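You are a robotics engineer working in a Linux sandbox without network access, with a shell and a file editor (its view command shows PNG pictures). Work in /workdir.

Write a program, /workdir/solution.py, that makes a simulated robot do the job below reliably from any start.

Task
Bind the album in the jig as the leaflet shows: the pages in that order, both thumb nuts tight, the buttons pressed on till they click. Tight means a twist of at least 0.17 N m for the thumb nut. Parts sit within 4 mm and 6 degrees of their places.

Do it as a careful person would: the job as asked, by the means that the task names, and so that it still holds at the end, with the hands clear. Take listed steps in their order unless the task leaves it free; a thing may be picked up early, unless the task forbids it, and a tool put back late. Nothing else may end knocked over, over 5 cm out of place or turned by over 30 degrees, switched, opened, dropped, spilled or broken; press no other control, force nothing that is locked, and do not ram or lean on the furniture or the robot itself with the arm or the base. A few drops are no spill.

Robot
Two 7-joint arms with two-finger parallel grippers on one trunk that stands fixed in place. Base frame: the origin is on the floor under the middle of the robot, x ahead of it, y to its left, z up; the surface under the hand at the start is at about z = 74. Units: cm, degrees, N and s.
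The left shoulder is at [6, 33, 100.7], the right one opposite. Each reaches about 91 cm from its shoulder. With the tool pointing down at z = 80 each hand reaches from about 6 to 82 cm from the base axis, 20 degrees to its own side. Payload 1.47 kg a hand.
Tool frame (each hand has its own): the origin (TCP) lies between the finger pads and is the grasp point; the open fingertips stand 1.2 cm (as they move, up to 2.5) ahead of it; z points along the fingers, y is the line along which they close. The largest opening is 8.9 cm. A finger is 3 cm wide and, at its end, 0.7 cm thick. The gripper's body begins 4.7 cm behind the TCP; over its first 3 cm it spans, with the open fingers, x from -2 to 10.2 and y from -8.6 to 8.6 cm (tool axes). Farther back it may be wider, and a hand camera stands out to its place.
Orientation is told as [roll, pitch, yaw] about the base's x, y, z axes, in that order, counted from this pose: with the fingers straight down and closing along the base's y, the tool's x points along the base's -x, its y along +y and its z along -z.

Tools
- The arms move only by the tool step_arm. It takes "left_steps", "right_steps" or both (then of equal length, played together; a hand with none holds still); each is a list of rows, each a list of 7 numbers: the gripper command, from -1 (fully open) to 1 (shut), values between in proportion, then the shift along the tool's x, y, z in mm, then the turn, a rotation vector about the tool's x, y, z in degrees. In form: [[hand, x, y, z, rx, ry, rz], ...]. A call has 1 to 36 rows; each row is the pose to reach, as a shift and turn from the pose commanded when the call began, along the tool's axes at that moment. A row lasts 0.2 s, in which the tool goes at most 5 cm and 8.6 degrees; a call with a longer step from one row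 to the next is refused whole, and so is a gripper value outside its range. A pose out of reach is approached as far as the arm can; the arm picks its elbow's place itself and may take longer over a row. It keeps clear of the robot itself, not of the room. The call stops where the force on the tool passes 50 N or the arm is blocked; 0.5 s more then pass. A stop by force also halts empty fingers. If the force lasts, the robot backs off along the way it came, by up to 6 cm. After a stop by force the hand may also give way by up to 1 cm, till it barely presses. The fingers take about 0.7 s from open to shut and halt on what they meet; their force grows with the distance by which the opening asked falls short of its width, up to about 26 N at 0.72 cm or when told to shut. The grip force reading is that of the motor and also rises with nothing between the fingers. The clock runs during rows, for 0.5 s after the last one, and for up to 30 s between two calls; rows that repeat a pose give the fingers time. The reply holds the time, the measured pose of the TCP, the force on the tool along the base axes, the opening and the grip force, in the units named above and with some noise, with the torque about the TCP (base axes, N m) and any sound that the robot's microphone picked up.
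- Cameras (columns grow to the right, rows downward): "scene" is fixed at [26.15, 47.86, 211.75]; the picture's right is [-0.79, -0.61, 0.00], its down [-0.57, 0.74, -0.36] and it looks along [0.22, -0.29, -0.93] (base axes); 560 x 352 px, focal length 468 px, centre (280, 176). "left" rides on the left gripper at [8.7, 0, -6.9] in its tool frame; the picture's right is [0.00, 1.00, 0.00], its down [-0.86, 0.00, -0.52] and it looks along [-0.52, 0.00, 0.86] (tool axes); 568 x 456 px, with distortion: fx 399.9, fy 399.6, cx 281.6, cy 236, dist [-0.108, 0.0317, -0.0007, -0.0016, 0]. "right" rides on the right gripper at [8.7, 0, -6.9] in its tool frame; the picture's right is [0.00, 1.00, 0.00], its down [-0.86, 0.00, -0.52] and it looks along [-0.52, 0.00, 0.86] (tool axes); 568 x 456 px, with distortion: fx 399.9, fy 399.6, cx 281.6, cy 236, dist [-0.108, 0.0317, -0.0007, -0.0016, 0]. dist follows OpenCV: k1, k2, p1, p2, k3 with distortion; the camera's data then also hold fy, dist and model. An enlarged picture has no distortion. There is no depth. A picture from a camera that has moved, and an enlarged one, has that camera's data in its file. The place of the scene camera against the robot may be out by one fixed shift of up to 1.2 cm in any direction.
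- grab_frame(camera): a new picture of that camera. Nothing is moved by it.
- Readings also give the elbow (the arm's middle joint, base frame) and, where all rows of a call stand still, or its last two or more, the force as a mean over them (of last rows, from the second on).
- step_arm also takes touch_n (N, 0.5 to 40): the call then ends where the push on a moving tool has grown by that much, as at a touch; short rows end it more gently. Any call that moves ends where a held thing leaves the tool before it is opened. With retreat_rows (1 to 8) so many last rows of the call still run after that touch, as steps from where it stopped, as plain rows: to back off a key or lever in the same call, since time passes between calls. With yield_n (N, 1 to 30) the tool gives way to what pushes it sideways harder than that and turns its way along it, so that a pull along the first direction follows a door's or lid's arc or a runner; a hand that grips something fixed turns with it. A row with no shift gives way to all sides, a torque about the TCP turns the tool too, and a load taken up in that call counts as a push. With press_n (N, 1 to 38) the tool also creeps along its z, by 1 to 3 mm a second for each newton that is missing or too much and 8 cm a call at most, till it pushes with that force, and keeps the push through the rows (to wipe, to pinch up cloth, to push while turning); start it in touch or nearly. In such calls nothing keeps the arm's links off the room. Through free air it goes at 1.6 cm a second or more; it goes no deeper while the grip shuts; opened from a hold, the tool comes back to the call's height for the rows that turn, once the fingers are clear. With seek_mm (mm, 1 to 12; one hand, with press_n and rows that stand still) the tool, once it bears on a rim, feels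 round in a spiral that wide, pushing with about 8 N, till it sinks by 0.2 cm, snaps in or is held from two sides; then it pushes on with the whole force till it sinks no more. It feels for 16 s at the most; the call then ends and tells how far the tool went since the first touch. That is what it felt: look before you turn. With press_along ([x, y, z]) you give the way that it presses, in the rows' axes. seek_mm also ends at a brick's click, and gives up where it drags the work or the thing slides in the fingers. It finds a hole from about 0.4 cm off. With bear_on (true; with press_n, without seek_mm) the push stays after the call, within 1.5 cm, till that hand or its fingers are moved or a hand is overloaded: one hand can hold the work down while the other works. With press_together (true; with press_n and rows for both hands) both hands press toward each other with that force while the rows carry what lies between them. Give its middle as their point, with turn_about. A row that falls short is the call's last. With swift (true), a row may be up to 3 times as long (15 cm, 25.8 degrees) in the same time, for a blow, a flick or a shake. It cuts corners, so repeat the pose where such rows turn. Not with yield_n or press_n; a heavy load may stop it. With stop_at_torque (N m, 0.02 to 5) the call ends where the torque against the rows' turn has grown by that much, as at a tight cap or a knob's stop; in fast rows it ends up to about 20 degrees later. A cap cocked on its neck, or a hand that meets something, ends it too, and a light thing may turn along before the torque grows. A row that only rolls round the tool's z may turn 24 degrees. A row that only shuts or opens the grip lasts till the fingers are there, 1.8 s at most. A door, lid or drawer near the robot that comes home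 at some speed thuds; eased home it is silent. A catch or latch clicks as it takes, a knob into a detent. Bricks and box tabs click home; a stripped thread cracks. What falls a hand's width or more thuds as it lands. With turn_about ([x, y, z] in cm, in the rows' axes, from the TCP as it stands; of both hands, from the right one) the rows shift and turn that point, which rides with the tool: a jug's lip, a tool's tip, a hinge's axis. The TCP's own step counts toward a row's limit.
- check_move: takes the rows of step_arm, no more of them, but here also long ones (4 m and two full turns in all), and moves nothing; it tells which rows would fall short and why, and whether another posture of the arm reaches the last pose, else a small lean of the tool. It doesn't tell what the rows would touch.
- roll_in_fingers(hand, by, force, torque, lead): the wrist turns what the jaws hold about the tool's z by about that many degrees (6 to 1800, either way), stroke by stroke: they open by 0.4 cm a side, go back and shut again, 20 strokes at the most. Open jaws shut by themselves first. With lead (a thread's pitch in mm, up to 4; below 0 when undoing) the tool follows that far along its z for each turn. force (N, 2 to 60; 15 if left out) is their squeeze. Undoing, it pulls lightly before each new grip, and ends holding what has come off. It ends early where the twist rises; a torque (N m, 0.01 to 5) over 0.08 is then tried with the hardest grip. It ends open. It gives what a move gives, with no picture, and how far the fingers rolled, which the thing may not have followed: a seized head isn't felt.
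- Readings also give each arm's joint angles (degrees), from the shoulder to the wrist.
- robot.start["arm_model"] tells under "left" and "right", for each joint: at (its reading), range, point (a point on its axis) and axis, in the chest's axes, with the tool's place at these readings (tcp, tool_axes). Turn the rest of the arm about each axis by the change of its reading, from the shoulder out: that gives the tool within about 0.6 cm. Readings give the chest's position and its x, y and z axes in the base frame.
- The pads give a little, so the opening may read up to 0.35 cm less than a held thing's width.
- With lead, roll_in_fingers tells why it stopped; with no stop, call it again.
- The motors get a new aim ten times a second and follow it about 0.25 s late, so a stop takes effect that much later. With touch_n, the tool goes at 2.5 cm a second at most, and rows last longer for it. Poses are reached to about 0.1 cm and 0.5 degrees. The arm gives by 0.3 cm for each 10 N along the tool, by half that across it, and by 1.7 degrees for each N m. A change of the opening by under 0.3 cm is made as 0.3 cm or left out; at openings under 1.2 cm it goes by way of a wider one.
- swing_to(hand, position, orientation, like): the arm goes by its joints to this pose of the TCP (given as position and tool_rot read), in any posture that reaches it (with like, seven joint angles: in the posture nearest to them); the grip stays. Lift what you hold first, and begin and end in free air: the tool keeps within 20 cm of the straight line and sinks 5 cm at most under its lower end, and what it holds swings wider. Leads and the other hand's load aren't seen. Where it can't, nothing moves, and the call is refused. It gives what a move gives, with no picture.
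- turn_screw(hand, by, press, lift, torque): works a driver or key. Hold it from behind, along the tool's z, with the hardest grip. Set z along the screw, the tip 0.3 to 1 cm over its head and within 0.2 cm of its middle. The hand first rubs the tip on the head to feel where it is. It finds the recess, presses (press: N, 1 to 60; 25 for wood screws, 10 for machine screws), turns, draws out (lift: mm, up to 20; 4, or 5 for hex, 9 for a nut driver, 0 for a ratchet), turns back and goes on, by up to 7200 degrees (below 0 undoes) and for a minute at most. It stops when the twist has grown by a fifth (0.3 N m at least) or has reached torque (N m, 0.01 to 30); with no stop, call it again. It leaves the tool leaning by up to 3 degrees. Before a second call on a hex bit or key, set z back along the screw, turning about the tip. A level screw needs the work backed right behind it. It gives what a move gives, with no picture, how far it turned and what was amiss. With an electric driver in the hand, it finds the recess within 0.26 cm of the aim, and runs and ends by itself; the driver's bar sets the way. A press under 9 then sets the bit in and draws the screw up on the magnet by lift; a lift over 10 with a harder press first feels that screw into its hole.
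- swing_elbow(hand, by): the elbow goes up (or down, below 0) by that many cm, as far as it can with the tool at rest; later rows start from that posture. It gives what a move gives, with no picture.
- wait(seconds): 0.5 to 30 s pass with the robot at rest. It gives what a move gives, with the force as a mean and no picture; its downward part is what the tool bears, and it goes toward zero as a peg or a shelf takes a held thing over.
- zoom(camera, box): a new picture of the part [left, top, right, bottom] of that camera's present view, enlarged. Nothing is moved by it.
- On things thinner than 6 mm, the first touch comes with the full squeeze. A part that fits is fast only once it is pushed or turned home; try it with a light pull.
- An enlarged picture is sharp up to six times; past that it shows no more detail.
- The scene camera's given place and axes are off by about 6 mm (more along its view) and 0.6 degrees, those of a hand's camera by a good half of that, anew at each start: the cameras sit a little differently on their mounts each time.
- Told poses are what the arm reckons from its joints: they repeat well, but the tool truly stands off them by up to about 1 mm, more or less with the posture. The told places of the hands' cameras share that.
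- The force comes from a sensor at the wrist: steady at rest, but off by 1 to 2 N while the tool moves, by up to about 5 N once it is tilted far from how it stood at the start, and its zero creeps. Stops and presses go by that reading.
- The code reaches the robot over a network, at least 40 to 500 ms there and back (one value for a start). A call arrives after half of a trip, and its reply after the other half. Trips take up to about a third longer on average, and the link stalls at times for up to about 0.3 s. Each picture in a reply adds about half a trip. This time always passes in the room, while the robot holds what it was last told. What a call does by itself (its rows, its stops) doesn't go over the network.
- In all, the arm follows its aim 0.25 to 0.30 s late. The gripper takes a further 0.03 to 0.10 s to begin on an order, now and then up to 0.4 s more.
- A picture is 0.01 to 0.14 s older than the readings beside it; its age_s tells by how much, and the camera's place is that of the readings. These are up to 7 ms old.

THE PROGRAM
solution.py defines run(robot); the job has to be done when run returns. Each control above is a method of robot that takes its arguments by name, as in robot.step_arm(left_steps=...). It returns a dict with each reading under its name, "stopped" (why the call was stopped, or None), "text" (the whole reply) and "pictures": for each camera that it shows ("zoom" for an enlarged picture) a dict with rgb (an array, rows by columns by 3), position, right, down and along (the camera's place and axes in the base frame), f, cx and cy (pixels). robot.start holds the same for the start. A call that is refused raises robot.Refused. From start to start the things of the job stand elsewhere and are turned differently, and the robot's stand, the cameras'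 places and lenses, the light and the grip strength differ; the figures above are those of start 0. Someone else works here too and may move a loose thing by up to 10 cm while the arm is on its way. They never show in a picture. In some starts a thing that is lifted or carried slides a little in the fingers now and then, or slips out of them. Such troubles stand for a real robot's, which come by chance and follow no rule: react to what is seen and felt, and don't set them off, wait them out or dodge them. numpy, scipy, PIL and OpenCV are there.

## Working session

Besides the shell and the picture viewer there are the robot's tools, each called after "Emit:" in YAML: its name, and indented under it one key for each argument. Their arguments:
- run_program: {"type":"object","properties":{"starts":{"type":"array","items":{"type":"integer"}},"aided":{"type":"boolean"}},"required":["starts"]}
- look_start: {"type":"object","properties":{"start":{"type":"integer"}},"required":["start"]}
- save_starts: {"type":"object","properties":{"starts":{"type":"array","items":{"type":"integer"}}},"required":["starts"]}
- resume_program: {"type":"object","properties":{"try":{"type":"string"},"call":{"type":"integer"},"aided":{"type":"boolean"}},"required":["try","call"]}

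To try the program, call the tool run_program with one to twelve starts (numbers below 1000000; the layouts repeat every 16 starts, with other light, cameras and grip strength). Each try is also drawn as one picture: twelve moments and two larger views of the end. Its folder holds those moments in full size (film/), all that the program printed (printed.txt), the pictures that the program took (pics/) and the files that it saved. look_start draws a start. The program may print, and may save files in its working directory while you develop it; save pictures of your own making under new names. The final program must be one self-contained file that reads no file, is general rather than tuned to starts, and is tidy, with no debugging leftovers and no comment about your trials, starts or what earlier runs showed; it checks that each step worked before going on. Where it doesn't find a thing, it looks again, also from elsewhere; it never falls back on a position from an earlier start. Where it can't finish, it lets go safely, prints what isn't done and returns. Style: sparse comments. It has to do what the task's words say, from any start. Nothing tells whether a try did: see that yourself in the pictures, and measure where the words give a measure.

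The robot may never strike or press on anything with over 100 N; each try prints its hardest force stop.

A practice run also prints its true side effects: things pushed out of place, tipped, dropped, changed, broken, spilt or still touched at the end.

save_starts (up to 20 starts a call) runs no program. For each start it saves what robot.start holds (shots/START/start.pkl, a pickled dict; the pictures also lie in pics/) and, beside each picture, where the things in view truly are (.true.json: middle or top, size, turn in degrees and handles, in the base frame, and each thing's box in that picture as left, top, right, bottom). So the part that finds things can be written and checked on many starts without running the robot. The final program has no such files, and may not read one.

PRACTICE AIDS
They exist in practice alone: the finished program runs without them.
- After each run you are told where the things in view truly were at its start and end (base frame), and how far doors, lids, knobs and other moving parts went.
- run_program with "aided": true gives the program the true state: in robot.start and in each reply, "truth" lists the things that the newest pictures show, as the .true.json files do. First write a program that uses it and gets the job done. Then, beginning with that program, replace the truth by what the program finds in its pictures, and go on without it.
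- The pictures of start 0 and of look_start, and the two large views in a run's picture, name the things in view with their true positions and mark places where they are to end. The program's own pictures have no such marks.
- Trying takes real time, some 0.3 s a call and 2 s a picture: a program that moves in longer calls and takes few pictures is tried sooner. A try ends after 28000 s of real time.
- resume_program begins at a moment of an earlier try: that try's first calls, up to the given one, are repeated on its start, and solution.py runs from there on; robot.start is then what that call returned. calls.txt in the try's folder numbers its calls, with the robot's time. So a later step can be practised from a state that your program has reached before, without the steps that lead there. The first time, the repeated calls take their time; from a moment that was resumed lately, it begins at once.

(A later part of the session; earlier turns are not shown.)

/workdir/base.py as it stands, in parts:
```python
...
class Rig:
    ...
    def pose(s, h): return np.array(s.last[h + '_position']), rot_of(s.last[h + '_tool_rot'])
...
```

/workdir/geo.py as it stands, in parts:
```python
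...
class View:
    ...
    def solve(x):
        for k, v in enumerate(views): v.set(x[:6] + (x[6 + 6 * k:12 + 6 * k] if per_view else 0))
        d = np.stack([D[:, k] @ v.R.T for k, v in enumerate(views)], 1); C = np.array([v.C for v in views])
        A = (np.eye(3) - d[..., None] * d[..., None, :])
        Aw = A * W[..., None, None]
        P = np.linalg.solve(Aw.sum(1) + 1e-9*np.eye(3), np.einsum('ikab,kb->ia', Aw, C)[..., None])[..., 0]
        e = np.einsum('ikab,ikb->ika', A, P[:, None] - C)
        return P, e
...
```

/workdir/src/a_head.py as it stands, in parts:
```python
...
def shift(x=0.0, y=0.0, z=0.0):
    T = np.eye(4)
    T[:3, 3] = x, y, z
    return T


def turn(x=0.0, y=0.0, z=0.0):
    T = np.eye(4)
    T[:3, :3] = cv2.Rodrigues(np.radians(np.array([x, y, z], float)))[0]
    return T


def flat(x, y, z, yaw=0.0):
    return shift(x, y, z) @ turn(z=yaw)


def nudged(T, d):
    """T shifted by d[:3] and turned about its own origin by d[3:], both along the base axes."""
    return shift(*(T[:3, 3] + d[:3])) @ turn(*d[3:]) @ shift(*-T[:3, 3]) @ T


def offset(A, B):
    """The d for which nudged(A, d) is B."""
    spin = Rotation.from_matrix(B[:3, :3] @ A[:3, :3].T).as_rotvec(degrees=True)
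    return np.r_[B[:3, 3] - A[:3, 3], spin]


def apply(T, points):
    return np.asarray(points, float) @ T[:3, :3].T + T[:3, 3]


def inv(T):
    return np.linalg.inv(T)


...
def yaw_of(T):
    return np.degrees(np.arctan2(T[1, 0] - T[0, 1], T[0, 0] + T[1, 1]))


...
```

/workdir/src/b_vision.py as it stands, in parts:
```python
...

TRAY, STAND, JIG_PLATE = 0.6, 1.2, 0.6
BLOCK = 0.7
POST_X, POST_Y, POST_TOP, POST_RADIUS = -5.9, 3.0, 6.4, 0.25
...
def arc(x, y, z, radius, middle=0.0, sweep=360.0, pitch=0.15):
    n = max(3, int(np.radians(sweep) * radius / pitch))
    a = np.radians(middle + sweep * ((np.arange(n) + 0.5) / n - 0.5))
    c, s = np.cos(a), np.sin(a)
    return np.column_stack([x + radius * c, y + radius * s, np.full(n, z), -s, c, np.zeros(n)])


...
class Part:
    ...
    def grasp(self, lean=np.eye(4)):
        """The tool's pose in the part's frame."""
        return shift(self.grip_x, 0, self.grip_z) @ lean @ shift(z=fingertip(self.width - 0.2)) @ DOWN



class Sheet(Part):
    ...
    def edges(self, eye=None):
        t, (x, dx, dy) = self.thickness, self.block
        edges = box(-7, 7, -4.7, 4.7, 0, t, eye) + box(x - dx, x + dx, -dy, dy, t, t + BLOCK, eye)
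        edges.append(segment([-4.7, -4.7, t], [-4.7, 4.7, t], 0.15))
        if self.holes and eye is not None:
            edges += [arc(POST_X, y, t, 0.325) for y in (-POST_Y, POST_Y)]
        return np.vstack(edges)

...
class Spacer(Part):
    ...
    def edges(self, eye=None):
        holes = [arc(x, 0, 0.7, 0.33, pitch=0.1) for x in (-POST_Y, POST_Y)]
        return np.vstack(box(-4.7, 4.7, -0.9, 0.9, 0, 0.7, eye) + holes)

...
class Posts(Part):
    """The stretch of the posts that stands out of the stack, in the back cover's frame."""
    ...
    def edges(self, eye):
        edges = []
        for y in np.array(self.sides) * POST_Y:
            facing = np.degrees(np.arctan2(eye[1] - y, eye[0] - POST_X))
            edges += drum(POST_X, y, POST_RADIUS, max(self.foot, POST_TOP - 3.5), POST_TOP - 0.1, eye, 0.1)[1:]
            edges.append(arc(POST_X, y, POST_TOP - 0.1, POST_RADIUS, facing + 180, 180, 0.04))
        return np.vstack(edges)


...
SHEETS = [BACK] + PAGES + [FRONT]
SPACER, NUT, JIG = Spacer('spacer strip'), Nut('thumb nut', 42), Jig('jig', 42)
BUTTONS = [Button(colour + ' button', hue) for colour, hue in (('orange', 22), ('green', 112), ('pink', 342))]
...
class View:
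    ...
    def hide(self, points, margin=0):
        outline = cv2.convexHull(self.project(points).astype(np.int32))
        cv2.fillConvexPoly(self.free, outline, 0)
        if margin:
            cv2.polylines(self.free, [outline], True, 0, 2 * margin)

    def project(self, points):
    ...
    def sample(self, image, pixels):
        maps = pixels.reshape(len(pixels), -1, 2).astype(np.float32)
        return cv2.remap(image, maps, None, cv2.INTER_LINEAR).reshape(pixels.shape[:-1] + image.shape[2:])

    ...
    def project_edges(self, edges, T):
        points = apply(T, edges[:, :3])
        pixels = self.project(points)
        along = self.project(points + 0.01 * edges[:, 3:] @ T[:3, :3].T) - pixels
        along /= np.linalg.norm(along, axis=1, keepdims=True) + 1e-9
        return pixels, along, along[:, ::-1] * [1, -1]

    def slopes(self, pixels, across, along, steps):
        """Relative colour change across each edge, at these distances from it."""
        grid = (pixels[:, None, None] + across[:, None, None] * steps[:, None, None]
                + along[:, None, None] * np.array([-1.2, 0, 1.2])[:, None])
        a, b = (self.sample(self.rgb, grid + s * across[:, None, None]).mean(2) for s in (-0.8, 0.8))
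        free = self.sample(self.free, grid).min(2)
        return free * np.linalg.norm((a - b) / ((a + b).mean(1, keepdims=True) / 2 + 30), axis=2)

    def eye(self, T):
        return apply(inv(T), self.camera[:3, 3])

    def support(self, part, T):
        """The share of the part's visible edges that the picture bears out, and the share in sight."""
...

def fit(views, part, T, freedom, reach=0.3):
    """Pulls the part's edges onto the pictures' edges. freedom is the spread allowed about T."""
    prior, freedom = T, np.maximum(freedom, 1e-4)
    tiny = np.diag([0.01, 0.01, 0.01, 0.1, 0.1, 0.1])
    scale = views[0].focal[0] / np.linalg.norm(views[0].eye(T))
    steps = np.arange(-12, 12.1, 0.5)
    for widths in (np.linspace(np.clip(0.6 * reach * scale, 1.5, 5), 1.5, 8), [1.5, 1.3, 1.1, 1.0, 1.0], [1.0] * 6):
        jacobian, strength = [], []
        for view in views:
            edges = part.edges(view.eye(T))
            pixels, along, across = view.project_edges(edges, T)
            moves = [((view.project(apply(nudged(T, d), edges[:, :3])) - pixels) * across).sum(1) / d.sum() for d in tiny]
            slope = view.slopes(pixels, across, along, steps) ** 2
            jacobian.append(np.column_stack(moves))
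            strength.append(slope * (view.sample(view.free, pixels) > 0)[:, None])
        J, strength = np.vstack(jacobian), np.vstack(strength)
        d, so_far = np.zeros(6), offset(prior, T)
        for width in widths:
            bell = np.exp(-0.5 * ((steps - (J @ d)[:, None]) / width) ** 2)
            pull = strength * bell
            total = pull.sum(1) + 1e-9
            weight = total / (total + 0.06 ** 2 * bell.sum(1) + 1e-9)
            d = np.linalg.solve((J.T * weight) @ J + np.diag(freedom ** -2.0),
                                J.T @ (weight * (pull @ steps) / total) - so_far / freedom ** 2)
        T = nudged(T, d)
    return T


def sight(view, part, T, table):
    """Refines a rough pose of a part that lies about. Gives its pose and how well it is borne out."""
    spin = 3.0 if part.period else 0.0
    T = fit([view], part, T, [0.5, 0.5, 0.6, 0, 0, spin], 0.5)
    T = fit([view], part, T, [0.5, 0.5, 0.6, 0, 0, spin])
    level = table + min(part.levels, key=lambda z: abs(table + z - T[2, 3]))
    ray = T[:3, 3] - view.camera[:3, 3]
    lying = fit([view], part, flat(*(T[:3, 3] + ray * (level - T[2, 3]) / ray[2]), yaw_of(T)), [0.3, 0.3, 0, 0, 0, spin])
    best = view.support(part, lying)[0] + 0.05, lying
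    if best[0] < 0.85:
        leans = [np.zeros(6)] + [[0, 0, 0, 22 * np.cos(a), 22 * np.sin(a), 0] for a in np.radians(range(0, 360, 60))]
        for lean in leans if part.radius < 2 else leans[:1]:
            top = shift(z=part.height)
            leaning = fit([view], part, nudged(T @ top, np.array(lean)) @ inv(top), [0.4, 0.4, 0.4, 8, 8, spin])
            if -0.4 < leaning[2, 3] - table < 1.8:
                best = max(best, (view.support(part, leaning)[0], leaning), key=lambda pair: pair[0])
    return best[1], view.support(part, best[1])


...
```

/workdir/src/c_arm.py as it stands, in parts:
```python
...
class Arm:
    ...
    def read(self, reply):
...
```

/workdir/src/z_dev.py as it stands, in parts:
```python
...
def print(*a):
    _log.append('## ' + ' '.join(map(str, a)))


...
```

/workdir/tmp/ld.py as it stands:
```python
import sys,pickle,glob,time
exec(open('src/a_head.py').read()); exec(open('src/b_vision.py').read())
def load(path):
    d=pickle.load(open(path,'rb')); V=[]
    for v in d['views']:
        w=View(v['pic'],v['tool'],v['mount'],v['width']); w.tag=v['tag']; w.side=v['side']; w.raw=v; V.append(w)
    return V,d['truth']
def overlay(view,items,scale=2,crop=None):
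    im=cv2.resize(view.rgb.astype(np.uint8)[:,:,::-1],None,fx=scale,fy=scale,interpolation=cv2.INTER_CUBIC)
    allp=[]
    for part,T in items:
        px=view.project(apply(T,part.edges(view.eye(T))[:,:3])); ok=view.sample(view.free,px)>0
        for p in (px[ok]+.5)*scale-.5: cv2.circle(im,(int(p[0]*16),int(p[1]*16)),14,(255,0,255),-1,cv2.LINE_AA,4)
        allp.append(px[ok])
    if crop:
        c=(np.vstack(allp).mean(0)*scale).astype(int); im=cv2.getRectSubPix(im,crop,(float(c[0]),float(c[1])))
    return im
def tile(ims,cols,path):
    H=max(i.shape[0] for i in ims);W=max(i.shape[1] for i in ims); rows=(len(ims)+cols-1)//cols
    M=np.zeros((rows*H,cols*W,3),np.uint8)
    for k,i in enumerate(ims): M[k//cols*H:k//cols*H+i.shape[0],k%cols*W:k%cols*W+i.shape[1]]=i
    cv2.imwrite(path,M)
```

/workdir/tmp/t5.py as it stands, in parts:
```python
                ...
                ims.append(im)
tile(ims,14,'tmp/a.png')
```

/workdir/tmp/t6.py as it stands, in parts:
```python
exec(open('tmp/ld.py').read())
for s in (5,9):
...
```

```bash
cd /workdir && grep '##' runs/009_start5/log.txt | cut -c1-200 | head -90; grep -v '##' runs/009_start5/log.txt | sed -n 5,14p | cut -c1-260
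```

```text
## table 74.03000238095292
## cal right [-0.193  0.097 -0.195 -0.05  -0.13  -0.017  0.272 -0.167 -0.004] 0.49
## table 74.0400380953763
## cal left [ 0.235  0.014  0.062  0.05  -0.011 -0.002 -0.141  0.212 -0.045] 0.76
## album [59.00835253  3.38591911 74.73721426] -90.09222380309221
## locate brown back cover [61.   37.17 74.64] -90.0 0.0 0.87 1.0
## in hand brown back cover [-0.03  0.08 -0.07  0.19  0.82  0.13] [0.83 0.77]
## album [ 0.06  0.08  0.03  0.   -0.    0.17] [0.76 0.08]
## hover miss [-0.03  0.    0.06  0.19 -0.26 -0.07]
## lowered [ 0.03  0.03  0.22  0.29 -0.26  0.03] stopped in row 10 (left hand): the force on the tool changed by as much as was asked; the commanded pose now lies on the row's line, as far along as th
## seated [-0.06 -0.02  0.07 -0.   -1.15  0.03] [0.85 1.  ]
## locate spacer strip [66.93 22.79 75.24] 90.0 0.0 0.94 1.0
## in hand spacer strip [ 0.08 -0.04  0.07 -1.95 -0.19 -0.07] [0.95 0.62]
## album [0.13 0.05 0.03 0.   0.   0.41] [0.76 1.  ]
## hover miss [-0.07 -0.01 -0.05  0.15 -0.11 -0.19]
## lowered [-0.04  0.05  4.65 -0.25  0.28 -0.19] stopped in row 8 (left hand): the force on the tool changed by as much as was asked; the commanded pose now lies on the row's line, as far along as the
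## seated [-0.13 -0.14 -0.36 -0.44  1.59 -0.25] [0.84 1.  ]
## locate yellow page [ 48.17 -28.19  74.64] -93.3 0.0 0.92 1.0
## in hand yellow page [-0.6   0.11 -0.24 -1.78  2.67  1.02] [0.34 0.74]
## album [-0.1  -0.08 -0.06 -0.   -0.   -0.45] [0.85 0.92]
## hover miss [-0.12  0.04  0.05 -0.35 -0.19  0.2 ]
## lowered [-0.11  0.04 -0.23 -0.05  0.11  0.28] None [-0.3  0.2  0.3]
## seated [-0.02 -0.28 -1.16  0.03 -0.78  0.63] [0.57 1.  ]
## locate spacer strip [72.64 22.74 75.24] 90.0 0.0 0.95 1.0
## in hand spacer strip [-0.01 -0.03 -0.15 -0.3   0.05 -0.2 ] [0.96 0.64]
## album [ 0.14  0.07  0.08 -0.    0.    0.46] [0.81 1.  ]
## hover miss [-0.16  0.09  0.06 -0.1  -0.05  0.47]
## lowered [-0.14  0.04  3.78 -0.1  -0.05  0.37] stopped in row 9 (left hand): the force on the tool changed by as much as was asked; the commanded pose now lies on the row's line, as far along as the
## seated [-0.14 -0.08 -0.55  2.06  1.51 -0.74] [0.83 1.  ]
## locate teal page [50.57 37.2  74.64] -89.9 0.0 0.95 1.0
## in hand teal page [ 0.09 -0.02  0.05  0.25  0.15  0.28] [0.94 0.78]
## album [-0.08 -0.11 -0.06 -0.   -0.   -0.58] [0.93 1.  ]
## hover miss [-0.03 -0.02  0.    0.15 -0.15  0.02]
## lowered [-0.02 -0.08  2.74  0.55 -0.15  0.12] stopped in row 10 (left hand): the force on the tool changed by as much as was asked; the commanded pose now lies on the row's line, as far along as th
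## seated [-0.06  0.09 -0.48  3.54 -3.66  0.38] [0.81 1.  ]
## locate spacer strip [61.03 22.73 75.24] 90.1 0.0 0.97 1.0
## in hand spacer strip [ 0.07 -0.03  0.05  0.09 -0.38 -0.07] [0.94 0.62]
## album [ 0.05  0.11  0.01 -0.    0.    0.71] [0.7 1. ]
## hover miss [-0.01  0.11  0.01 -0.69 -0.03 -0.34]
## lowered [-0.03  0.12  2.9  -0.69  0.07 -0.34] stopped in row 8 (left hand): the force on the tool changed by as much as was asked; the commanded pose now lies on the row's line, as far along as the
## seated [ 0.06 -0.01 -0.09  2.39 -0.81 -0.24] [0.84 1.  ]
## locate red page [71.61 37.17 74.64] -89.9 0.0 0.95 1.0
## in hand red page [ 0.04 -0.02 -0.1   0.22 -0.13  0.02] [0.94 0.79]
## album [-0.09 -0.09 -0.04 -0.   -0.   -0.36] [0.85 1.  ]
## hover miss [ 0.05 -0.1   0.04 -0.03 -0.22  0.32]
## lowered [ 0.08  0.02 -0.15  0.17 -0.22  0.42] None [0.  0.1 2.2]
## seated [ 0.05  0.01 -0.52  4.73 -0.22  0.19] [0.89 1.  ]
## locate spacer strip [54.14 22.67 74.04] 90.2 0.0 0.08 1.0
## in hand spacer strip [ 0.92  0.25 -2.9   0.35 -3.96  0.74] [0.26 0.58]
## album [ 0.14  0.08  0.03 -0.    0.    0.67] [0.76 1.  ]
## hover miss [-0.14 -0.02 -0.04  0.02  0.06 -0.12]
## lowered [-0.16 -0.05 -0.35  0.02  0.06 -0.12] None [-0.4 -0.3  1.1]
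## seated [  1.3   -0.09   3.15  -0.04 -11.3   -0.86] [0.46 1.  ]
## locate blue page [ 69.39 -29.34  74.64] -93.4 0.0 0.95 1.0
## in hand blue page [-0.07  0.    0.23  0.27  0.05 -0.19] [0.94 0.77]
## album [-0.11  0.05 -0.07 -0.   -0.   -0.81] [0.79 1.  ]
## hover miss [ 0.08 -0.07 -0.22  0.15  0.33  0.24]
## lowered [ 0.09 -0.09 -0.38  0.15  0.33  0.24] stopped in row 12 (right hand): the force on the tool changed by as much as was asked; the commanded pose now lies on the row's line, as far along as t
## seated [ 0.08 -0.07 -0.39  4.   -0.05  0.26] [0.88 1.  ]
## Traceback (most recent call last):
5 grab_frame {'camera': 'left'} view=0
6 t=17 step_arm l {} n=8 [65.4, 34.17, 97.97] [0.0, 14.0, -180.0] w=8.87 F=[0.0, -0.1, 0.3] M=[0.02, 0.0, 0.0] j7=-5 stop=None
7 grab_frame {'camera': 'left'} view=1
8 t=20 step_arm l {} n=9 [37.94, 42.01, 95.91] [0.2, 0.0, 180.0] w=8.87 F=[-0.1, 0.1, 0.1] M=[-0.01, -0.02, 0.0] j7=-6 stop=None
9 t=23 step_arm r {} n=10 [65.4, -20.01, 97.95] [0.0, 13.8, 179.9] w=8.87 F=[0.4, 0.0, 0.2] M=[-0.02, 0.08, -0.01] j7=4 stop=None
10 grab_frame {'camera': 'right'} view=2
11 t=35 step_arm r {} n=13 [39.01, 3.37, 77.56] [0.1, 0.1, 179.8] w=2.01 F=[-0.1, 0.0, 0.2] M=[0.0, 0.0, 0.01] j7=35 stop=None
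12 t=38 step_arm r {'touch_n': 2} n=20 [39.02, 3.42, 76.56] [0.1, 0.1, 179.9] w=2.01 F=[-0.2, 0.0, 0.4] M=[-0.02, -0.02, 0.01] j7=34 stop=stopped in row 12 (right hand): the force on the tool changed by as much as was asked; the commanded pose now lies on the 
     {'stopped in row 12 (right hand)': "the force on the tool changed by as much as was asked; the commanded pose now lies on the row's line, as far along as the tool got"}
13 t=40 step_arm r {} n=1 [38.94, 3.34, 79.46] [0.1, 0.2, 179.9] w=2.01 F=[-0.2, -0.1, 0.0] M=[0.02, -0.01, 0.01] j7=37 stop=None
```

View /workdir/runs/009_start5/film.png

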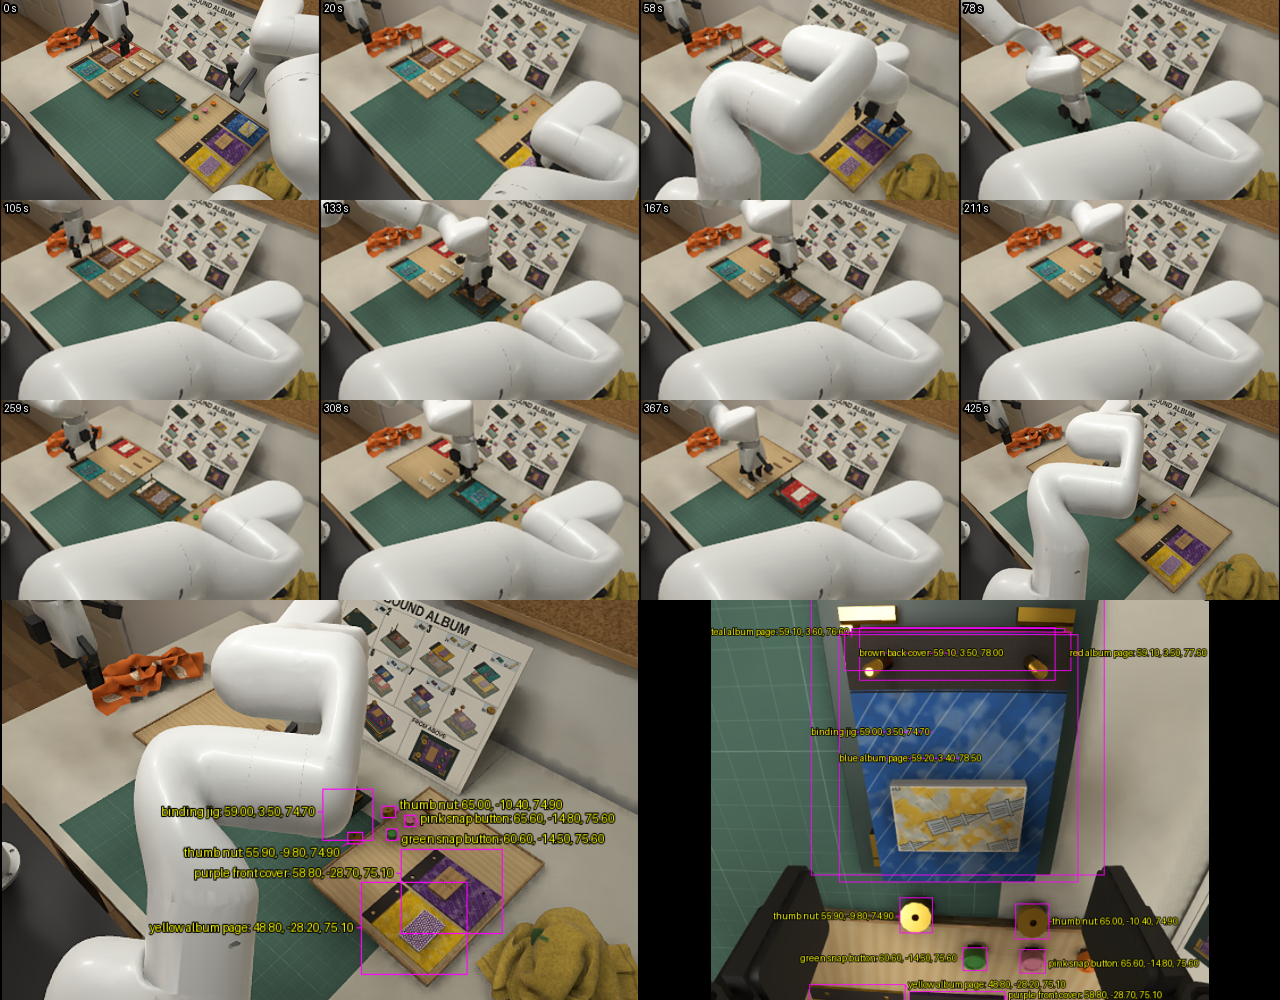

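```bash
cd /workdir && cat > tmp/lg.py <<'E'
import sys,re
# lg.py run from to
L=open(f'runs/{sys.argv[1]}/log.txt').read().split('\n')
a,b=int(sys.argv[2]),int(sys.argv[3]); n=0
for l in L:
    m=re.match(r'(\d+) ',l)
    if m: n=int(m.group(1))
    if a<=n<=b and not l.startswith("     {'stopped in"):
        l=l.replace('the force on the tool changed by as much as was asked','TOUCH').replace("; the commanded pose now lies on the row's line, as far along as the tool got",'').replace('step_arm ','').replace(' stop=None','').replace(', ',',').replace('stopped in ','')
        print(l[:int(sys.argv[4]) if len(sys.argv)>4 else 220])
E
cat > tmp/ov.py <<'E'
# ov.py run cols scale idx...
exec(open('tmp/ld.py').read())
V,truth=load(f'runs/{sys.argv[1]}/data.pkl')
if len(sys.argv)==2:
    print(' '.join('%d:%s@%d'%(i,v.tag.split('<')[0],v.raw['call']) for i,v in enumerate(V))); sys.exit()
P={p.name:p for p in SHEETS+BUTTONS+[SPACER,NUT,JIG]}
ims=[]
for a in sys.argv[4:]:
    i=int(a.rstrip('r')); v=V[i]; items=[]
    for n,f in v.raw['fits'].items():
        if not a.endswith('r'): items.append((P[n] if n in P else Posts(f['foot'],f['sides']),f['T']))
    im=overlay(v,items,float(sys.argv[3])); cv2.putText(im,'%d %s'%(i,v.tag),(4,im.shape[0]-8),0,.6,(0,255,255),2); ims.append(im)
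tile(ims,int(sys.argv[2]),'tmp/a.png')
E
python3 tmp/ov.py 009_start5; python3 tmp/lg.py 009_start5 36 82
```

```text
0:survey@5 1:survey@7 2:survey@10 3:calibrate@15 4:calibrate@17 5:calibrate@19 6:calibrate@25 7:calibrate@27 8:calibrate@29 9:locate@31 10:place@38 11:release@44 12:locate@47 13:place@54 14:release@60 15:locate@62 16:place@69 17:release@76 18:locate@79 19:place@86 20:release@92 21:locate@94 22:place@101 23:release@107 24:locate@110 25:place@117 26:release@123 27:locate@125 28:place@132 29:release@138 30:locate@141 31:place@148 32:release@154 33:locate@157 34:place@164 35:release@170
36 t=127 l {} n=4 [60.97,36.73,79.38] [0.1,0.1,-90.2] w=6.60 F=[-0.1,0.1,-0.5] M=[-0.02,0.0,-0.01] j7=79
37 t=131 l {} n=14 [59.0,0.4,81.18] [-0.8,0.4,-90.4] w=6.60 F=[0.2,-0.1,-0.1] M=[0.0,0.03,-0.01] j7=118
38 grab_frame {'camera': 'left'} view=10
## in hand brown back cover [-0.03  0.08 -0.07  0.19  0.82  0.13] [0.83 0.77]
## album [ 0.06  0.08  0.03  0.   -0.    0.17] [0.76 0.08]
39 t=133 l {} n=3 [59.02,3.06,79.98] [-1.0,-0.4,-90.1] w=6.60 F=[0.0,-0.2,-0.4] M=[0.03,0.0,-0.01] j7=116
## hover miss [-0.03  0.    0.06  0.19 -0.26 -0.07]
40 t=136 l {'touch_n': 4} n=10 [59.08,3.09,77.64] [-1.0,-0.3,-90.0] w=6.60 F=[0.5,-0.2,0.7] M=[-0.03,-0.06,0.0] j7=116 stop=row 10 (left hand): TOUCH
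## lowered [ 0.03  0.03  0.22  0.29 -0.26  0.03] row 10 (left hand): TOUCH [ 0.5 -0.2  0.7]
41 t=138 l {} n=1 [59.04,3.04,77.61] [-0.9,-0.3,-90.0] w=7.63 F=[0.1,0.0,0.2] M=[-0.01,0.03,0.0] j7=116
42 t=140 l {} n=5 [58.97,3.09,84.06] [-0.9,-0.3,-90.0] w=7.63 F=[0.1,0.0,0.0] M=[0.01,0.02,0.0] j7=116
43 t=141 l {} n=1 [59.01,3.12,84.07] [-1.1,-0.4,-90.0] w=8.87 F=[0.0,0.1,0.0] M=[-0.01,0.01,-0.01] j7=116
44 grab_frame {'camera': 'left'} view=11
## seated [-0.06 -0.02  0.07 -0.   -1.15  0.03] [0.85 1.  ]
45 t=150 l {} n=20 [65.15,20.31,86.42] [0.4,-0.1,121.0] w=8.87 F=[-0.4,-0.1,0.1] M=[0.03,-0.04,-0.01] j7=-41
46 t=152 l {} n=5 [66.53,23.95,84.27] [-0.1,0.1,89.7] w=8.87 F=[0.1,-0.1,0.6] M=[0.01,0.01,-0.01] j7=-74
47 grab_frame {'camera': 'left'} view=12
## locate spacer strip [66.93 22.79 75.24] 90.0 0.0 0.94 1.0
48 t=154 l {} n=2 [66.85,22.79,79.34] [0.0,0.1,89.9] w=3.20 F=[-0.3,-0.1,0.1] M=[0.01,-0.03,0.0] j7=-71
49 t=156 l {} n=2 [66.85,22.78,79.35] [0.0,0.1,89.9] w=3.20 F=[-0.2,0.0,0.1] M=[0.01,-0.02,0.0] j7=-71
50 t=158 l {'touch_n': 3} n=6 [66.91,22.75,77.76] [0.0,0.1,89.9] w=3.20 F=[-0.2,0.1,0.1] M=[-0.02,-0.01,0.0] j7=-71
51 t=159 l {} n=1 [66.92,22.75,77.78] [0.0,0.1,89.9] w=1.80 F=[-0.1,0.1,0.2] M=[-0.02,-0.01,0.0] j7=-71
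52 t=161 l {} n=4 [66.88,22.75,79.79] [0.0,0.1,89.9] w=1.80 F=[-0.1,0.3,0.1] M=[-0.04,0.0,-0.01] j7=-72
53 t=165 l {} n=15 [55.45,12.31,85.31] [0.2,-0.1,179.9] w=1.80 F=[0.0,0.1,0.2] M=[-0.02,0.01,0.0] j7=25
54 grab_frame {'camera': 'left'} view=13
## in hand spacer strip [ 0.08 -0.04  0.07 -1.95 -0.19 -0.07] [0.95 0.62]
## album [0.13 0.05 0.03 0.   0.   0.41] [0.76 1.  ]
55 t=167 l {} n=5 [59.08,9.43,84.3] [1.8,0.3,-179.6] w=1.80 F=[0.0,0.3,0.0] M=[-0.05,0.01,-0.01] j7=26
## hover miss [-0.07 -0.01 -0.05  0.15 -0.11 -0.19]
56 t=170 l {'touch_n': 4} n=20 [59.11,9.49,82.5] [2.2,-0.1,-179.6] w=1.80 F=[-0.2,0.1,0.1] M=[-0.02,-0.02,0.0] j7=26 stop=row 8 (left hand): TOUCH
## lowered [-0.04  0.05  4.65 -0.25  0.28 -0.19] row 8 (left hand): TOUCH [-0.2  0.1  0.1]
57 t=171 l {} n=1 [59.12,9.47,82.53] [2.2,-0.1,-179.6] w=2.81 F=[-0.2,0.1,0.2] M=[-0.02,-0.02,0.0] j7=26
58 t=173 l {} n=5 [59.07,9.4,89.03] [2.2,-0.1,-179.6] w=2.81 F=[-0.1,0.2,0.0] M=[-0.02,-0.01,-0.01] j7=26
59 t=175 l {} n=1 [59.08,9.4,89.02] [2.2,-0.1,-179.6] w=8.87 F=[-0.1,0.2,0.2] M=[-0.02,-0.01,0.0] j7=26
60 grab_frame {'camera': 'left'} view=14
## seated [-0.13 -0.14 -0.36 -0.44  1.59 -0.25] [0.84 1.  ]
61 t=187 l {} n=13 [48.49,-28.23,83.92] [5.9,-6.6,-93.7] w=8.87 F=[-0.4,0.3,0.1] M=[-0.04,-0.05,0.0] j7=141
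62 grab_frame {'camera': 'left'} view=15
## locate yellow page [ 48.17 -28.19  74.64] -93.3 0.0 0.92 1.0
63 t=189 l {} n=2 [48.01,-28.43,78.71] [3.8,-4.7,-93.6] w=8.40 F=[-0.3,-0.4,1.0] M=[0.05,-0.04,0.0] j7=142
64 t=190 l {} n=2 [48.0,-28.35,78.57] [3.8,-4.7,-93.6] w=8.40 F=[-0.3,0.0,0.3] M=[0.0,-0.03,0.0] j7=142
65 t=193 l {'touch_n': 3} n=6 [48.16,-28.51,76.93] [3.8,-4.7,-93.6] w=8.40 F=[-0.4,0.1,0.1] M=[0.0,-0.04,0.01] j7=142
66 t=194 l {} n=1 [48.25,-28.68,77.49] [4.3,-4.9,-93.6] w=5.76 F=[-1.0,0.5,5.9] M=[0.0,-0.21,0.03] j7=142
67 t=196 l {} n=4 [48.12,-28.5,78.89] [3.7,-4.6,-93.6] w=5.68 F=[-0.3,0.4,0.0] M=[-0.06,-0.02,-0.01] j7=142
68 t=199 l {} n=12 [59.11,1.57,85.96] [4.4,-4.8,-89.4] w=5.68 F=[-0.3,0.1,0.1] M=[-0.01,-0.04,0.0] j7=116
69 grab_frame {'camera': 'left'} view=16
## in hand yellow page [-0.6   0.11 -0.24 -1.78  2.67  1.02] [0.34 0.74]
## album [-0.1  -0.08 -0.06 -0.   -0.   -0.45] [0.85 0.92]
70 t=202 l {} n=2 [58.7,2.58,84.42] [2.0,-3.0,-90.8] w=5.68 F=[-0.1,0.2,0.1] M=[-0.03,-0.01,0.0] j7=115
## hover miss [-0.12  0.04  0.05 -0.35 -0.19  0.2 ]
71 t=206 l {'touch_n': 4} n=20 [58.69,2.61,78.65] [1.7,-2.7,-90.7] w=5.68 F=[-0.2,0.1,0.2] M=[-0.01,-0.02,0.0] j7=114
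72 t=208 l {'touch_n': 4} n=1 [58.71,2.58,78.34] [1.7,-2.7,-90.7] w=5.68 F=[-0.3,0.2,0.3] M=[-0.03,-0.04,0.0] j7=114
## lowered [-0.11  0.04 -0.23 -0.05  0.11  0.28] None [-0.3  0.2  0.3]
73 t=209 l {} n=1 [58.72,2.58,78.38] [1.7,-2.7,-90.7] w=7.60 F=[-0.4,0.3,0.3] M=[-0.03,-0.04,0.0] j7=114
74 t=211 l {} n=5 [58.7,2.6,84.93] [1.8,-2.7,-90.7] w=7.60 F=[-0.5,0.2,0.1] M=[-0.03,-0.07,0.0] j7=115
75 t=212 l {} n=1 [58.71,2.6,84.91] [1.7,-2.7,-90.7] w=8.87 F=[-0.2,0.3,0.0] M=[-0.04,-0.02,0.0] j7=115
76 grab_frame {'camera': 'left'} view=17
## seated [-0.02 -0.28 -1.16  0.03 -0.78  0.63] [0.57 1.  ]
77 t=221 l {} n=20 [69.73,20.35,86.6] [-0.1,0.6,121.5] w=8.87 F=[-0.2,-0.1,0.2] M=[0.01,-0.01,-0.01] j7=-41
78 t=224 l {} n=5 [72.18,24.04,84.36] [-0.1,0.2,90.6] w=8.87 F=[0.0,0.0,-0.1] M=[0.0,0.0,-0.01] j7=-74
79 grab_frame {'camera': 'left'} view=18
## locate spacer strip [72.64 22.74 75.24] 90.0 0.0 0.95 1.0
80 t=226 l {} n=2 [72.4,22.82,79.55] [0.2,0.0,90.3] w=3.16 F=[-0.2,0.3,0.3] M=[-0.04,-0.02,0.0] j7=-72
81 t=227 l {} n=2 [72.39,22.82,79.57] [0.2,0.0,90.3] w=3.16 F=[-0.1,0.2,0.2] M=[-0.02,-0.01,0.0] j7=-72
82 t=230 l {'touch_n': 3} n=6 [72.41,22.79,78.0] [0.2,0.0,90.3] w=3.16 F=[-0.1,0.1,0.4] M=[-0.01,-0.02,0.0] j7=-72
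```

```bash
cd /workdir && python3 tmp/ov.py 009_start5 3 1.0 10 13r 13 22r 22 25 && cp tmp/a.png tmp/b.png && cat > tmp/crop.py <<'E'
# crop.py run scale size idx... : crops round post tips
exec(open('tmp/ld.py').read())
V,truth=load(f'runs/{sys.argv[1]}/data.pkl'); sc=int(sys.argv[2]); n=int(sys.argv[3]); ims=[]
for a in sys.argv[4:]:
    v=V[int(a)]; f=v.raw['fits']['posts']; P=Posts(f['foot'],f['sides']); T=f['T']
    for y in (-3,3):
        c=v.project(apply(T,[[POST_X,y,5.6]]))[0].round()
        im=cv2.resize(cv2.getRectSubPix(v.rgb,(n,n),tuple(c)).clip(0,255).astype(np.uint8)[:,:,::-1],None,fx=sc,fy=sc,interpolation=cv2.INTER_CUBIC)
        for p in (v.project(apply(T,P.edges(v.eye(T))[::2,:3]))-c+n/2)*sc-.5: cv2.circle(im,(int(p[0]*16),int(p[1]*16)),14,(255,0,255),-1,cv2.LINE_AA,4)
        ims.append(im)
tile(ims,4,'tmp/a.png')
E
python3 tmp/crop.py 009_start5 5 76 13 22 25 34
```

```text
(no output)
```

View /workdir/tmp/b.png

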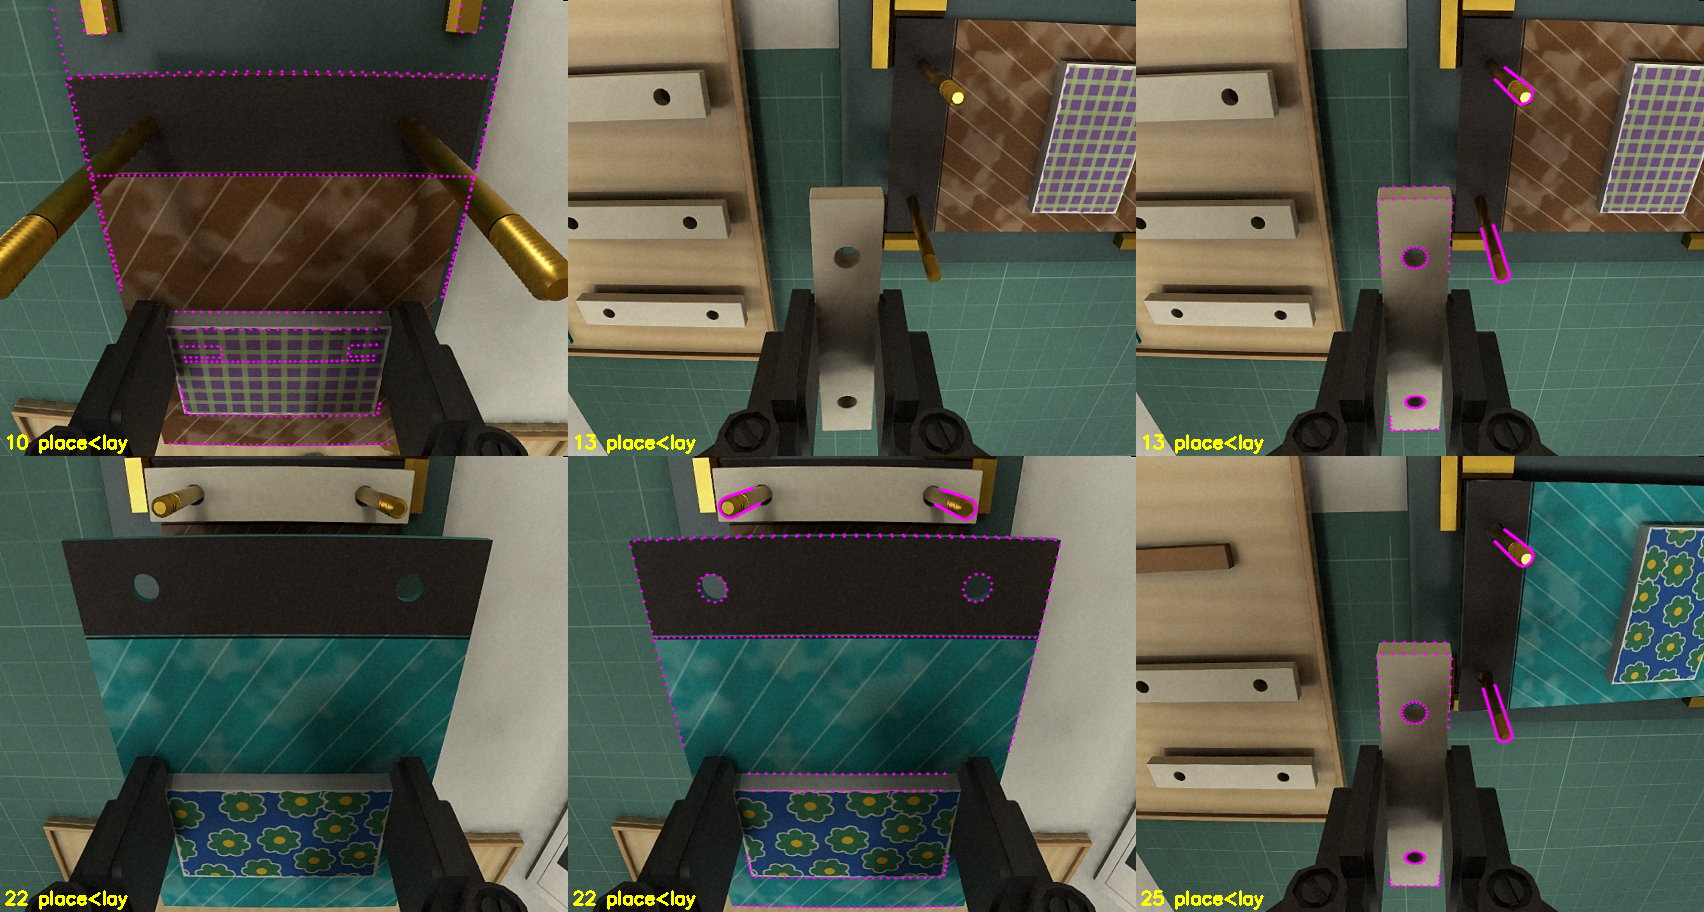

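View /workdir/tmp/a.png

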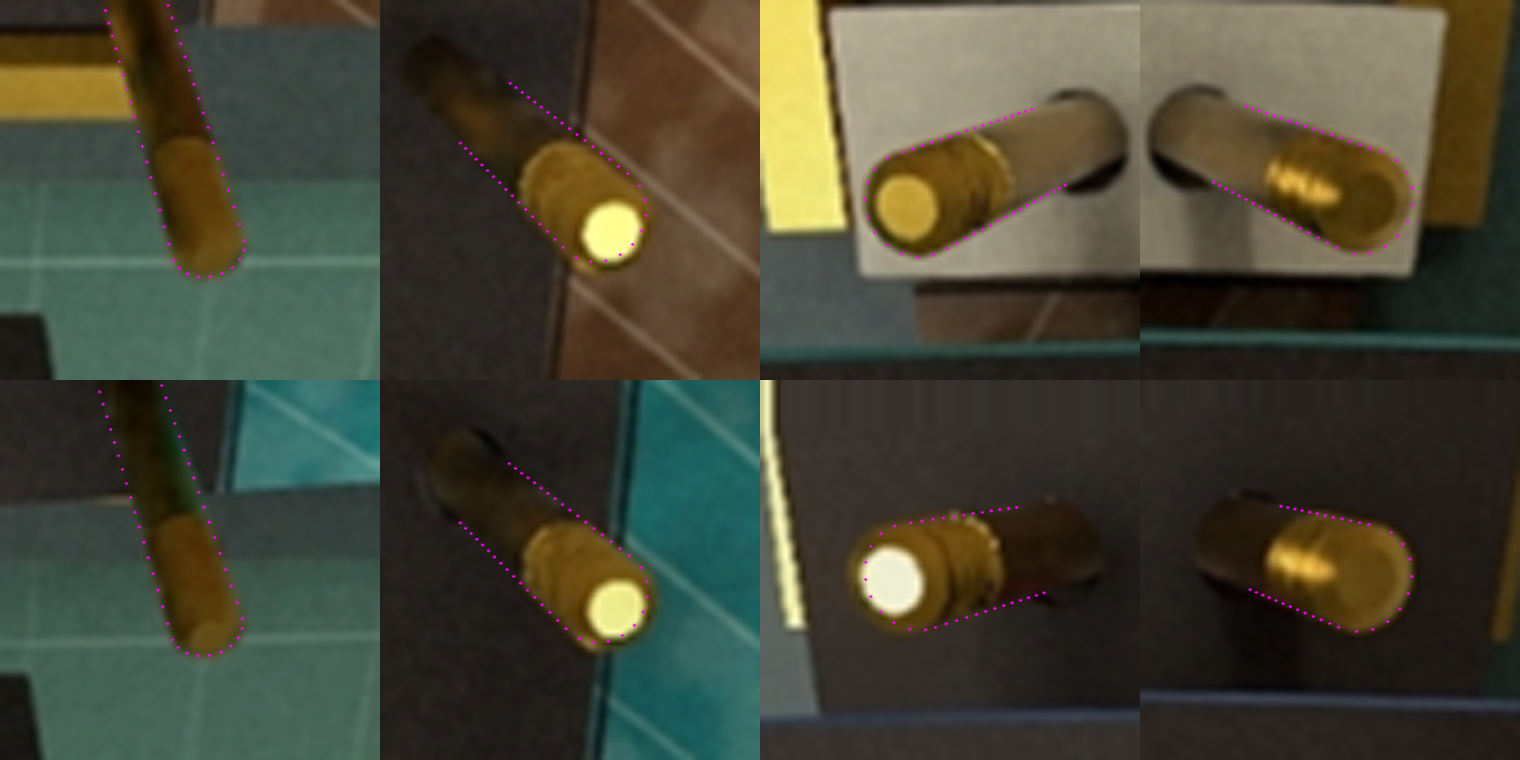

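```bash
cd /workdir && python3 - <<'E'
s=open('src/b_vision.py').read()
a=s.index('def fit(views'); b=s.index('def sight(')
s=s[:a]+'''def fit(view, part, T, freedom, reach=0.3):
    """Pulls the part's edges onto the picture's. freedom is the spread allowed about T, in the part's axes."""
    prior, freedom = T, np.maximum(freedom, 1e-4)
    tiny = np.diag([0.01, 0.01, 0.01, 0.1, 0.1, 0.1])
    scale = view.focal[0] / np.linalg.norm(view.eye(T))
    steps = np.arange(-12, 12.1, 0.5)
    for widths in (np.linspace(np.clip(0.6 * reach * scale, 1.5, 5), 1.5, 8), [1.5, 1.3, 1.1, 1.0, 1.0], [0.9] * 6):
        edges = part.edges(view.eye(T))
        pixels, along, across = view.project_edges(edges, T)
        J = np.column_stack([((view.project(apply(T @ pose(d), edges[:, :3])) - pixels) * across).sum(1) / d.sum() for d in tiny])
        slope = view.slopes(pixels, across, along, steps) * (view.sample(view.free, pixels) > 0)[:, None]
        before, here, after = slope[:, :-2], slope[:, 1:-1], slope[:, 2:]
        peak = (here > before) & (here >= after) & (before * after > 0)
        places = steps[1:-1] + 0.25 * peak * (after - before) / (2 * here - before - after + 1e-9 + ~peak)
        strength = peak * here ** 2 / (here + 0.15)
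        d, so_far = np.zeros(6), offset(np.eye(4), inv(prior) @ T)
        for width in widths:
            pull = strength * np.exp(-0.5 * ((places - (J @ d)[:, None]) / width) ** 2)
            share = pull / (pull.sum(1, keepdims=True) + 0.03)
            d = np.linalg.solve((J.T * share.sum(1)) @ J + np.diag(freedom ** -2.0),
                                J.T @ (share * places).sum(1) - so_far / freedom ** 2)
        T = T @ pose(d)
    return T


'''+s[b:]
s=s.replace('fit([view],','fit(view,')
s=s.replace("TRAY, STAND, JIG_PLATE = 0.6, 1.2, 0.6","TRAY, STAND, JIG_PLATE = 0.6, 1.2, 0.8")
s=s.replace('''            edges.append(arc(POST_X, y, POST_TOP - 0.1, POST_RADIUS, facing + 180, 180, 0.04))
''','''            edges.append(arc(POST_X, y, POST_TOP - 0.1, POST_RADIUS, facing + 180, 180, 0.04))
            edges.append(arc(POST_X, y, POST_TOP, 0.155, pitch=0.04))
''')
open('src/b_vision.py','w').write(s)
s=open('src/a_head.py').read()
s=s.replace('''def nudged(T, d):''','''def pose(d):
    return shift(*d[:3]) @ turn(*d[3:])


def nudged(T, d):''')
open('src/a_head.py','w').write(s)
E
cat > tmp/t7.py <<'E'
exec(open('tmp/ld.py').read())
np.set_printoptions(precision=2,suppress=True,linewidth=200)
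V,truth=load('runs/009_start5/data.pkl')
P={p.name:p for p in SHEETS+BUTTONS+[SPACER,NUT,JIG]}
def radial(v,T,x,y,z,radii,mid=0,sweep=360):
    out=[]
    for r in radii:
        e=arc(x,y,z,r,mid,sweep,0.02); px,al,ac=v.project_edges(e,T); out.append(np.median(v.slopes(px,ac,al,np.array([0.,0.]))[:,0]))
    return radii[np.argmax(out)]
for i in (13,19,22,25,28,31,34):
    v=V[i]; f=v.raw['fits']['posts']; L=Posts(f['foot']); 
    n=[k for k in v.raw['fits'] if k!='posts'][0]; part=P[n]
    H=fit(v,part,v.raw['fits'][n]['T'],[.3,.3,.2,2,2,2])
    G=v.tool@inv(part.grasp())
    H0=G@shift(*(inv(G)@H)[:3,3]); H2=fit(v,part,fit(v,part,H0,[.3,.3,.2,.1 if part is SPACER else 1,2,.3]),[.3,.3,.2,.02 if part is SPACER else 1,2,.1])
    hs=[(x,0,.7) for x in (-3,3)] if part is SPACER else [(POST_X,y,part.thickness) for y in (-3,3)]
    print(i,n[:6],offset(np.eye(4),inv(G)@H),offset(np.eye(4),inv(G)@H2),'hole r',[round(radial(v,H,*h,np.arange(.25,.4,.005)),3) for h in hs])
    v.hide(apply(H,part.edges(v.eye(H))[:,:3]),4)
    T0=flat(59.1,3.5,74.8,-90)
    for fz in (0.0,.2):
        T=fit(v,L,T0,[.3,.3,fz,0,0,1],.2)
        print('    posts',apply(T,[POST_X,0,6.4]),round(yaw_of(T),2),round(v.support(L,T)[0],2),'disc',[round(radial(v,T,POST_X,y,6.4,np.arange(.1,.2,.005)),3) for y in (-3,3)])
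    v.raw['fits']['posts']['T']=T
d=pickle.load(open('runs/009_start5/data.pkl','rb'))
for a,v in zip(d['views'],V): a['fits']=v.raw['fits']
import os; os.makedirs('runs/tmp',exist_ok=True); pickle.dump(d,open('runs/tmp/data.pkl','wb'))
E
python3 tmp/t7.py | sed 's/np.float64//g'; python3 tmp/crop.py tmp 5 76 13 22 25 34
```

```text
13 spacer [ 0.07 -0.04  0.07 -2.19 -0.18 -0.11] [ 0.07 -0.02  0.07 -0.02 -0.19 -0.07] hole r [(0.335), (0.32)]
    posts [59.01  9.35 81.2 ] -89.84 0.76 disc [(0.19), (0.165)]
    posts [59.02  9.35 81.23] -89.82 0.76 disc [(0.18), (0.165)]
19 spacer [-0.02 -0.03 -0.15 -0.35  0.05 -0.2 ] [-0.02 -0.03 -0.14 -0.    0.06 -0.19] hole r [(0.335), (0.325)]
    posts [59.05  9.32 81.2 ] -90.05 0.77 disc [(0.195), (0.155)]
    posts [59.08  9.35 81.31] -89.81 0.79 disc [(0.185), (0.16)]
22 teal p [ 0.08 -0.02  0.05  0.27  0.1   0.27] [ 0.08 -0.02  0.05  0.26  0.1   0.27] hole r [(0.31), (0.32)]
    posts [59.08  9.28 81.2 ] -90.01 0.89 disc [(0.155), (0.15)]
    posts [59.08  9.28 81.22] -90.01 0.89 disc [(0.15), (0.145)]
25 spacer [ 0.08 -0.03  0.04  0.09 -0.42 -0.05] [ 0.08 -0.03  0.05  0.   -0.4  -0.06] hole r [(0.34), (0.325)]
    posts [59.02  9.35 81.2 ] -89.77 0.74 disc [(0.15), (0.16)]
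    posts [59.02  9.35 81.23] -89.74 0.74 disc [(0.15), (0.16)]
28 red pa [ 0.04 -0.02 -0.1   0.23 -0.14  0.03] [ 0.04 -0.02 -0.1   0.23 -0.14  0.03] hole r [(0.32), (0.33)]
    posts [59.01  9.3  81.2 ] -89.69 0.82 disc [(0.16), (0.155)]
    posts [59.01  9.3  81.22] -89.7 0.82 disc [(0.155), (0.145)]
31 spacer [ 1.36  0.16 -3.35  1.26 -5.83 -0.35] [ 1.64  0.17 -3.53  0.   -4.05 -0.06] hole r [(0.305), (0.33)]
    posts [59.04  9.35 81.2 ] -89.47 0.8 disc [(0.135), (0.145)]
    posts [59.06  9.36 81.26] -89.36 0.8 disc [(0.14), (0.14)]
34 blue p [-0.07  0.    0.23  0.26  0.04 -0.19] [-0.07  0.    0.23  0.26  0.04 -0.19] hole r [(0.32), (0.335)]
    posts [59.03  9.44 81.2 ] -89.76 0.76 disc [(0.135), (0.15)]
    posts [59.02  9.44 81.29] -89.74 0.77 disc [(0.155), (0.15)]
```

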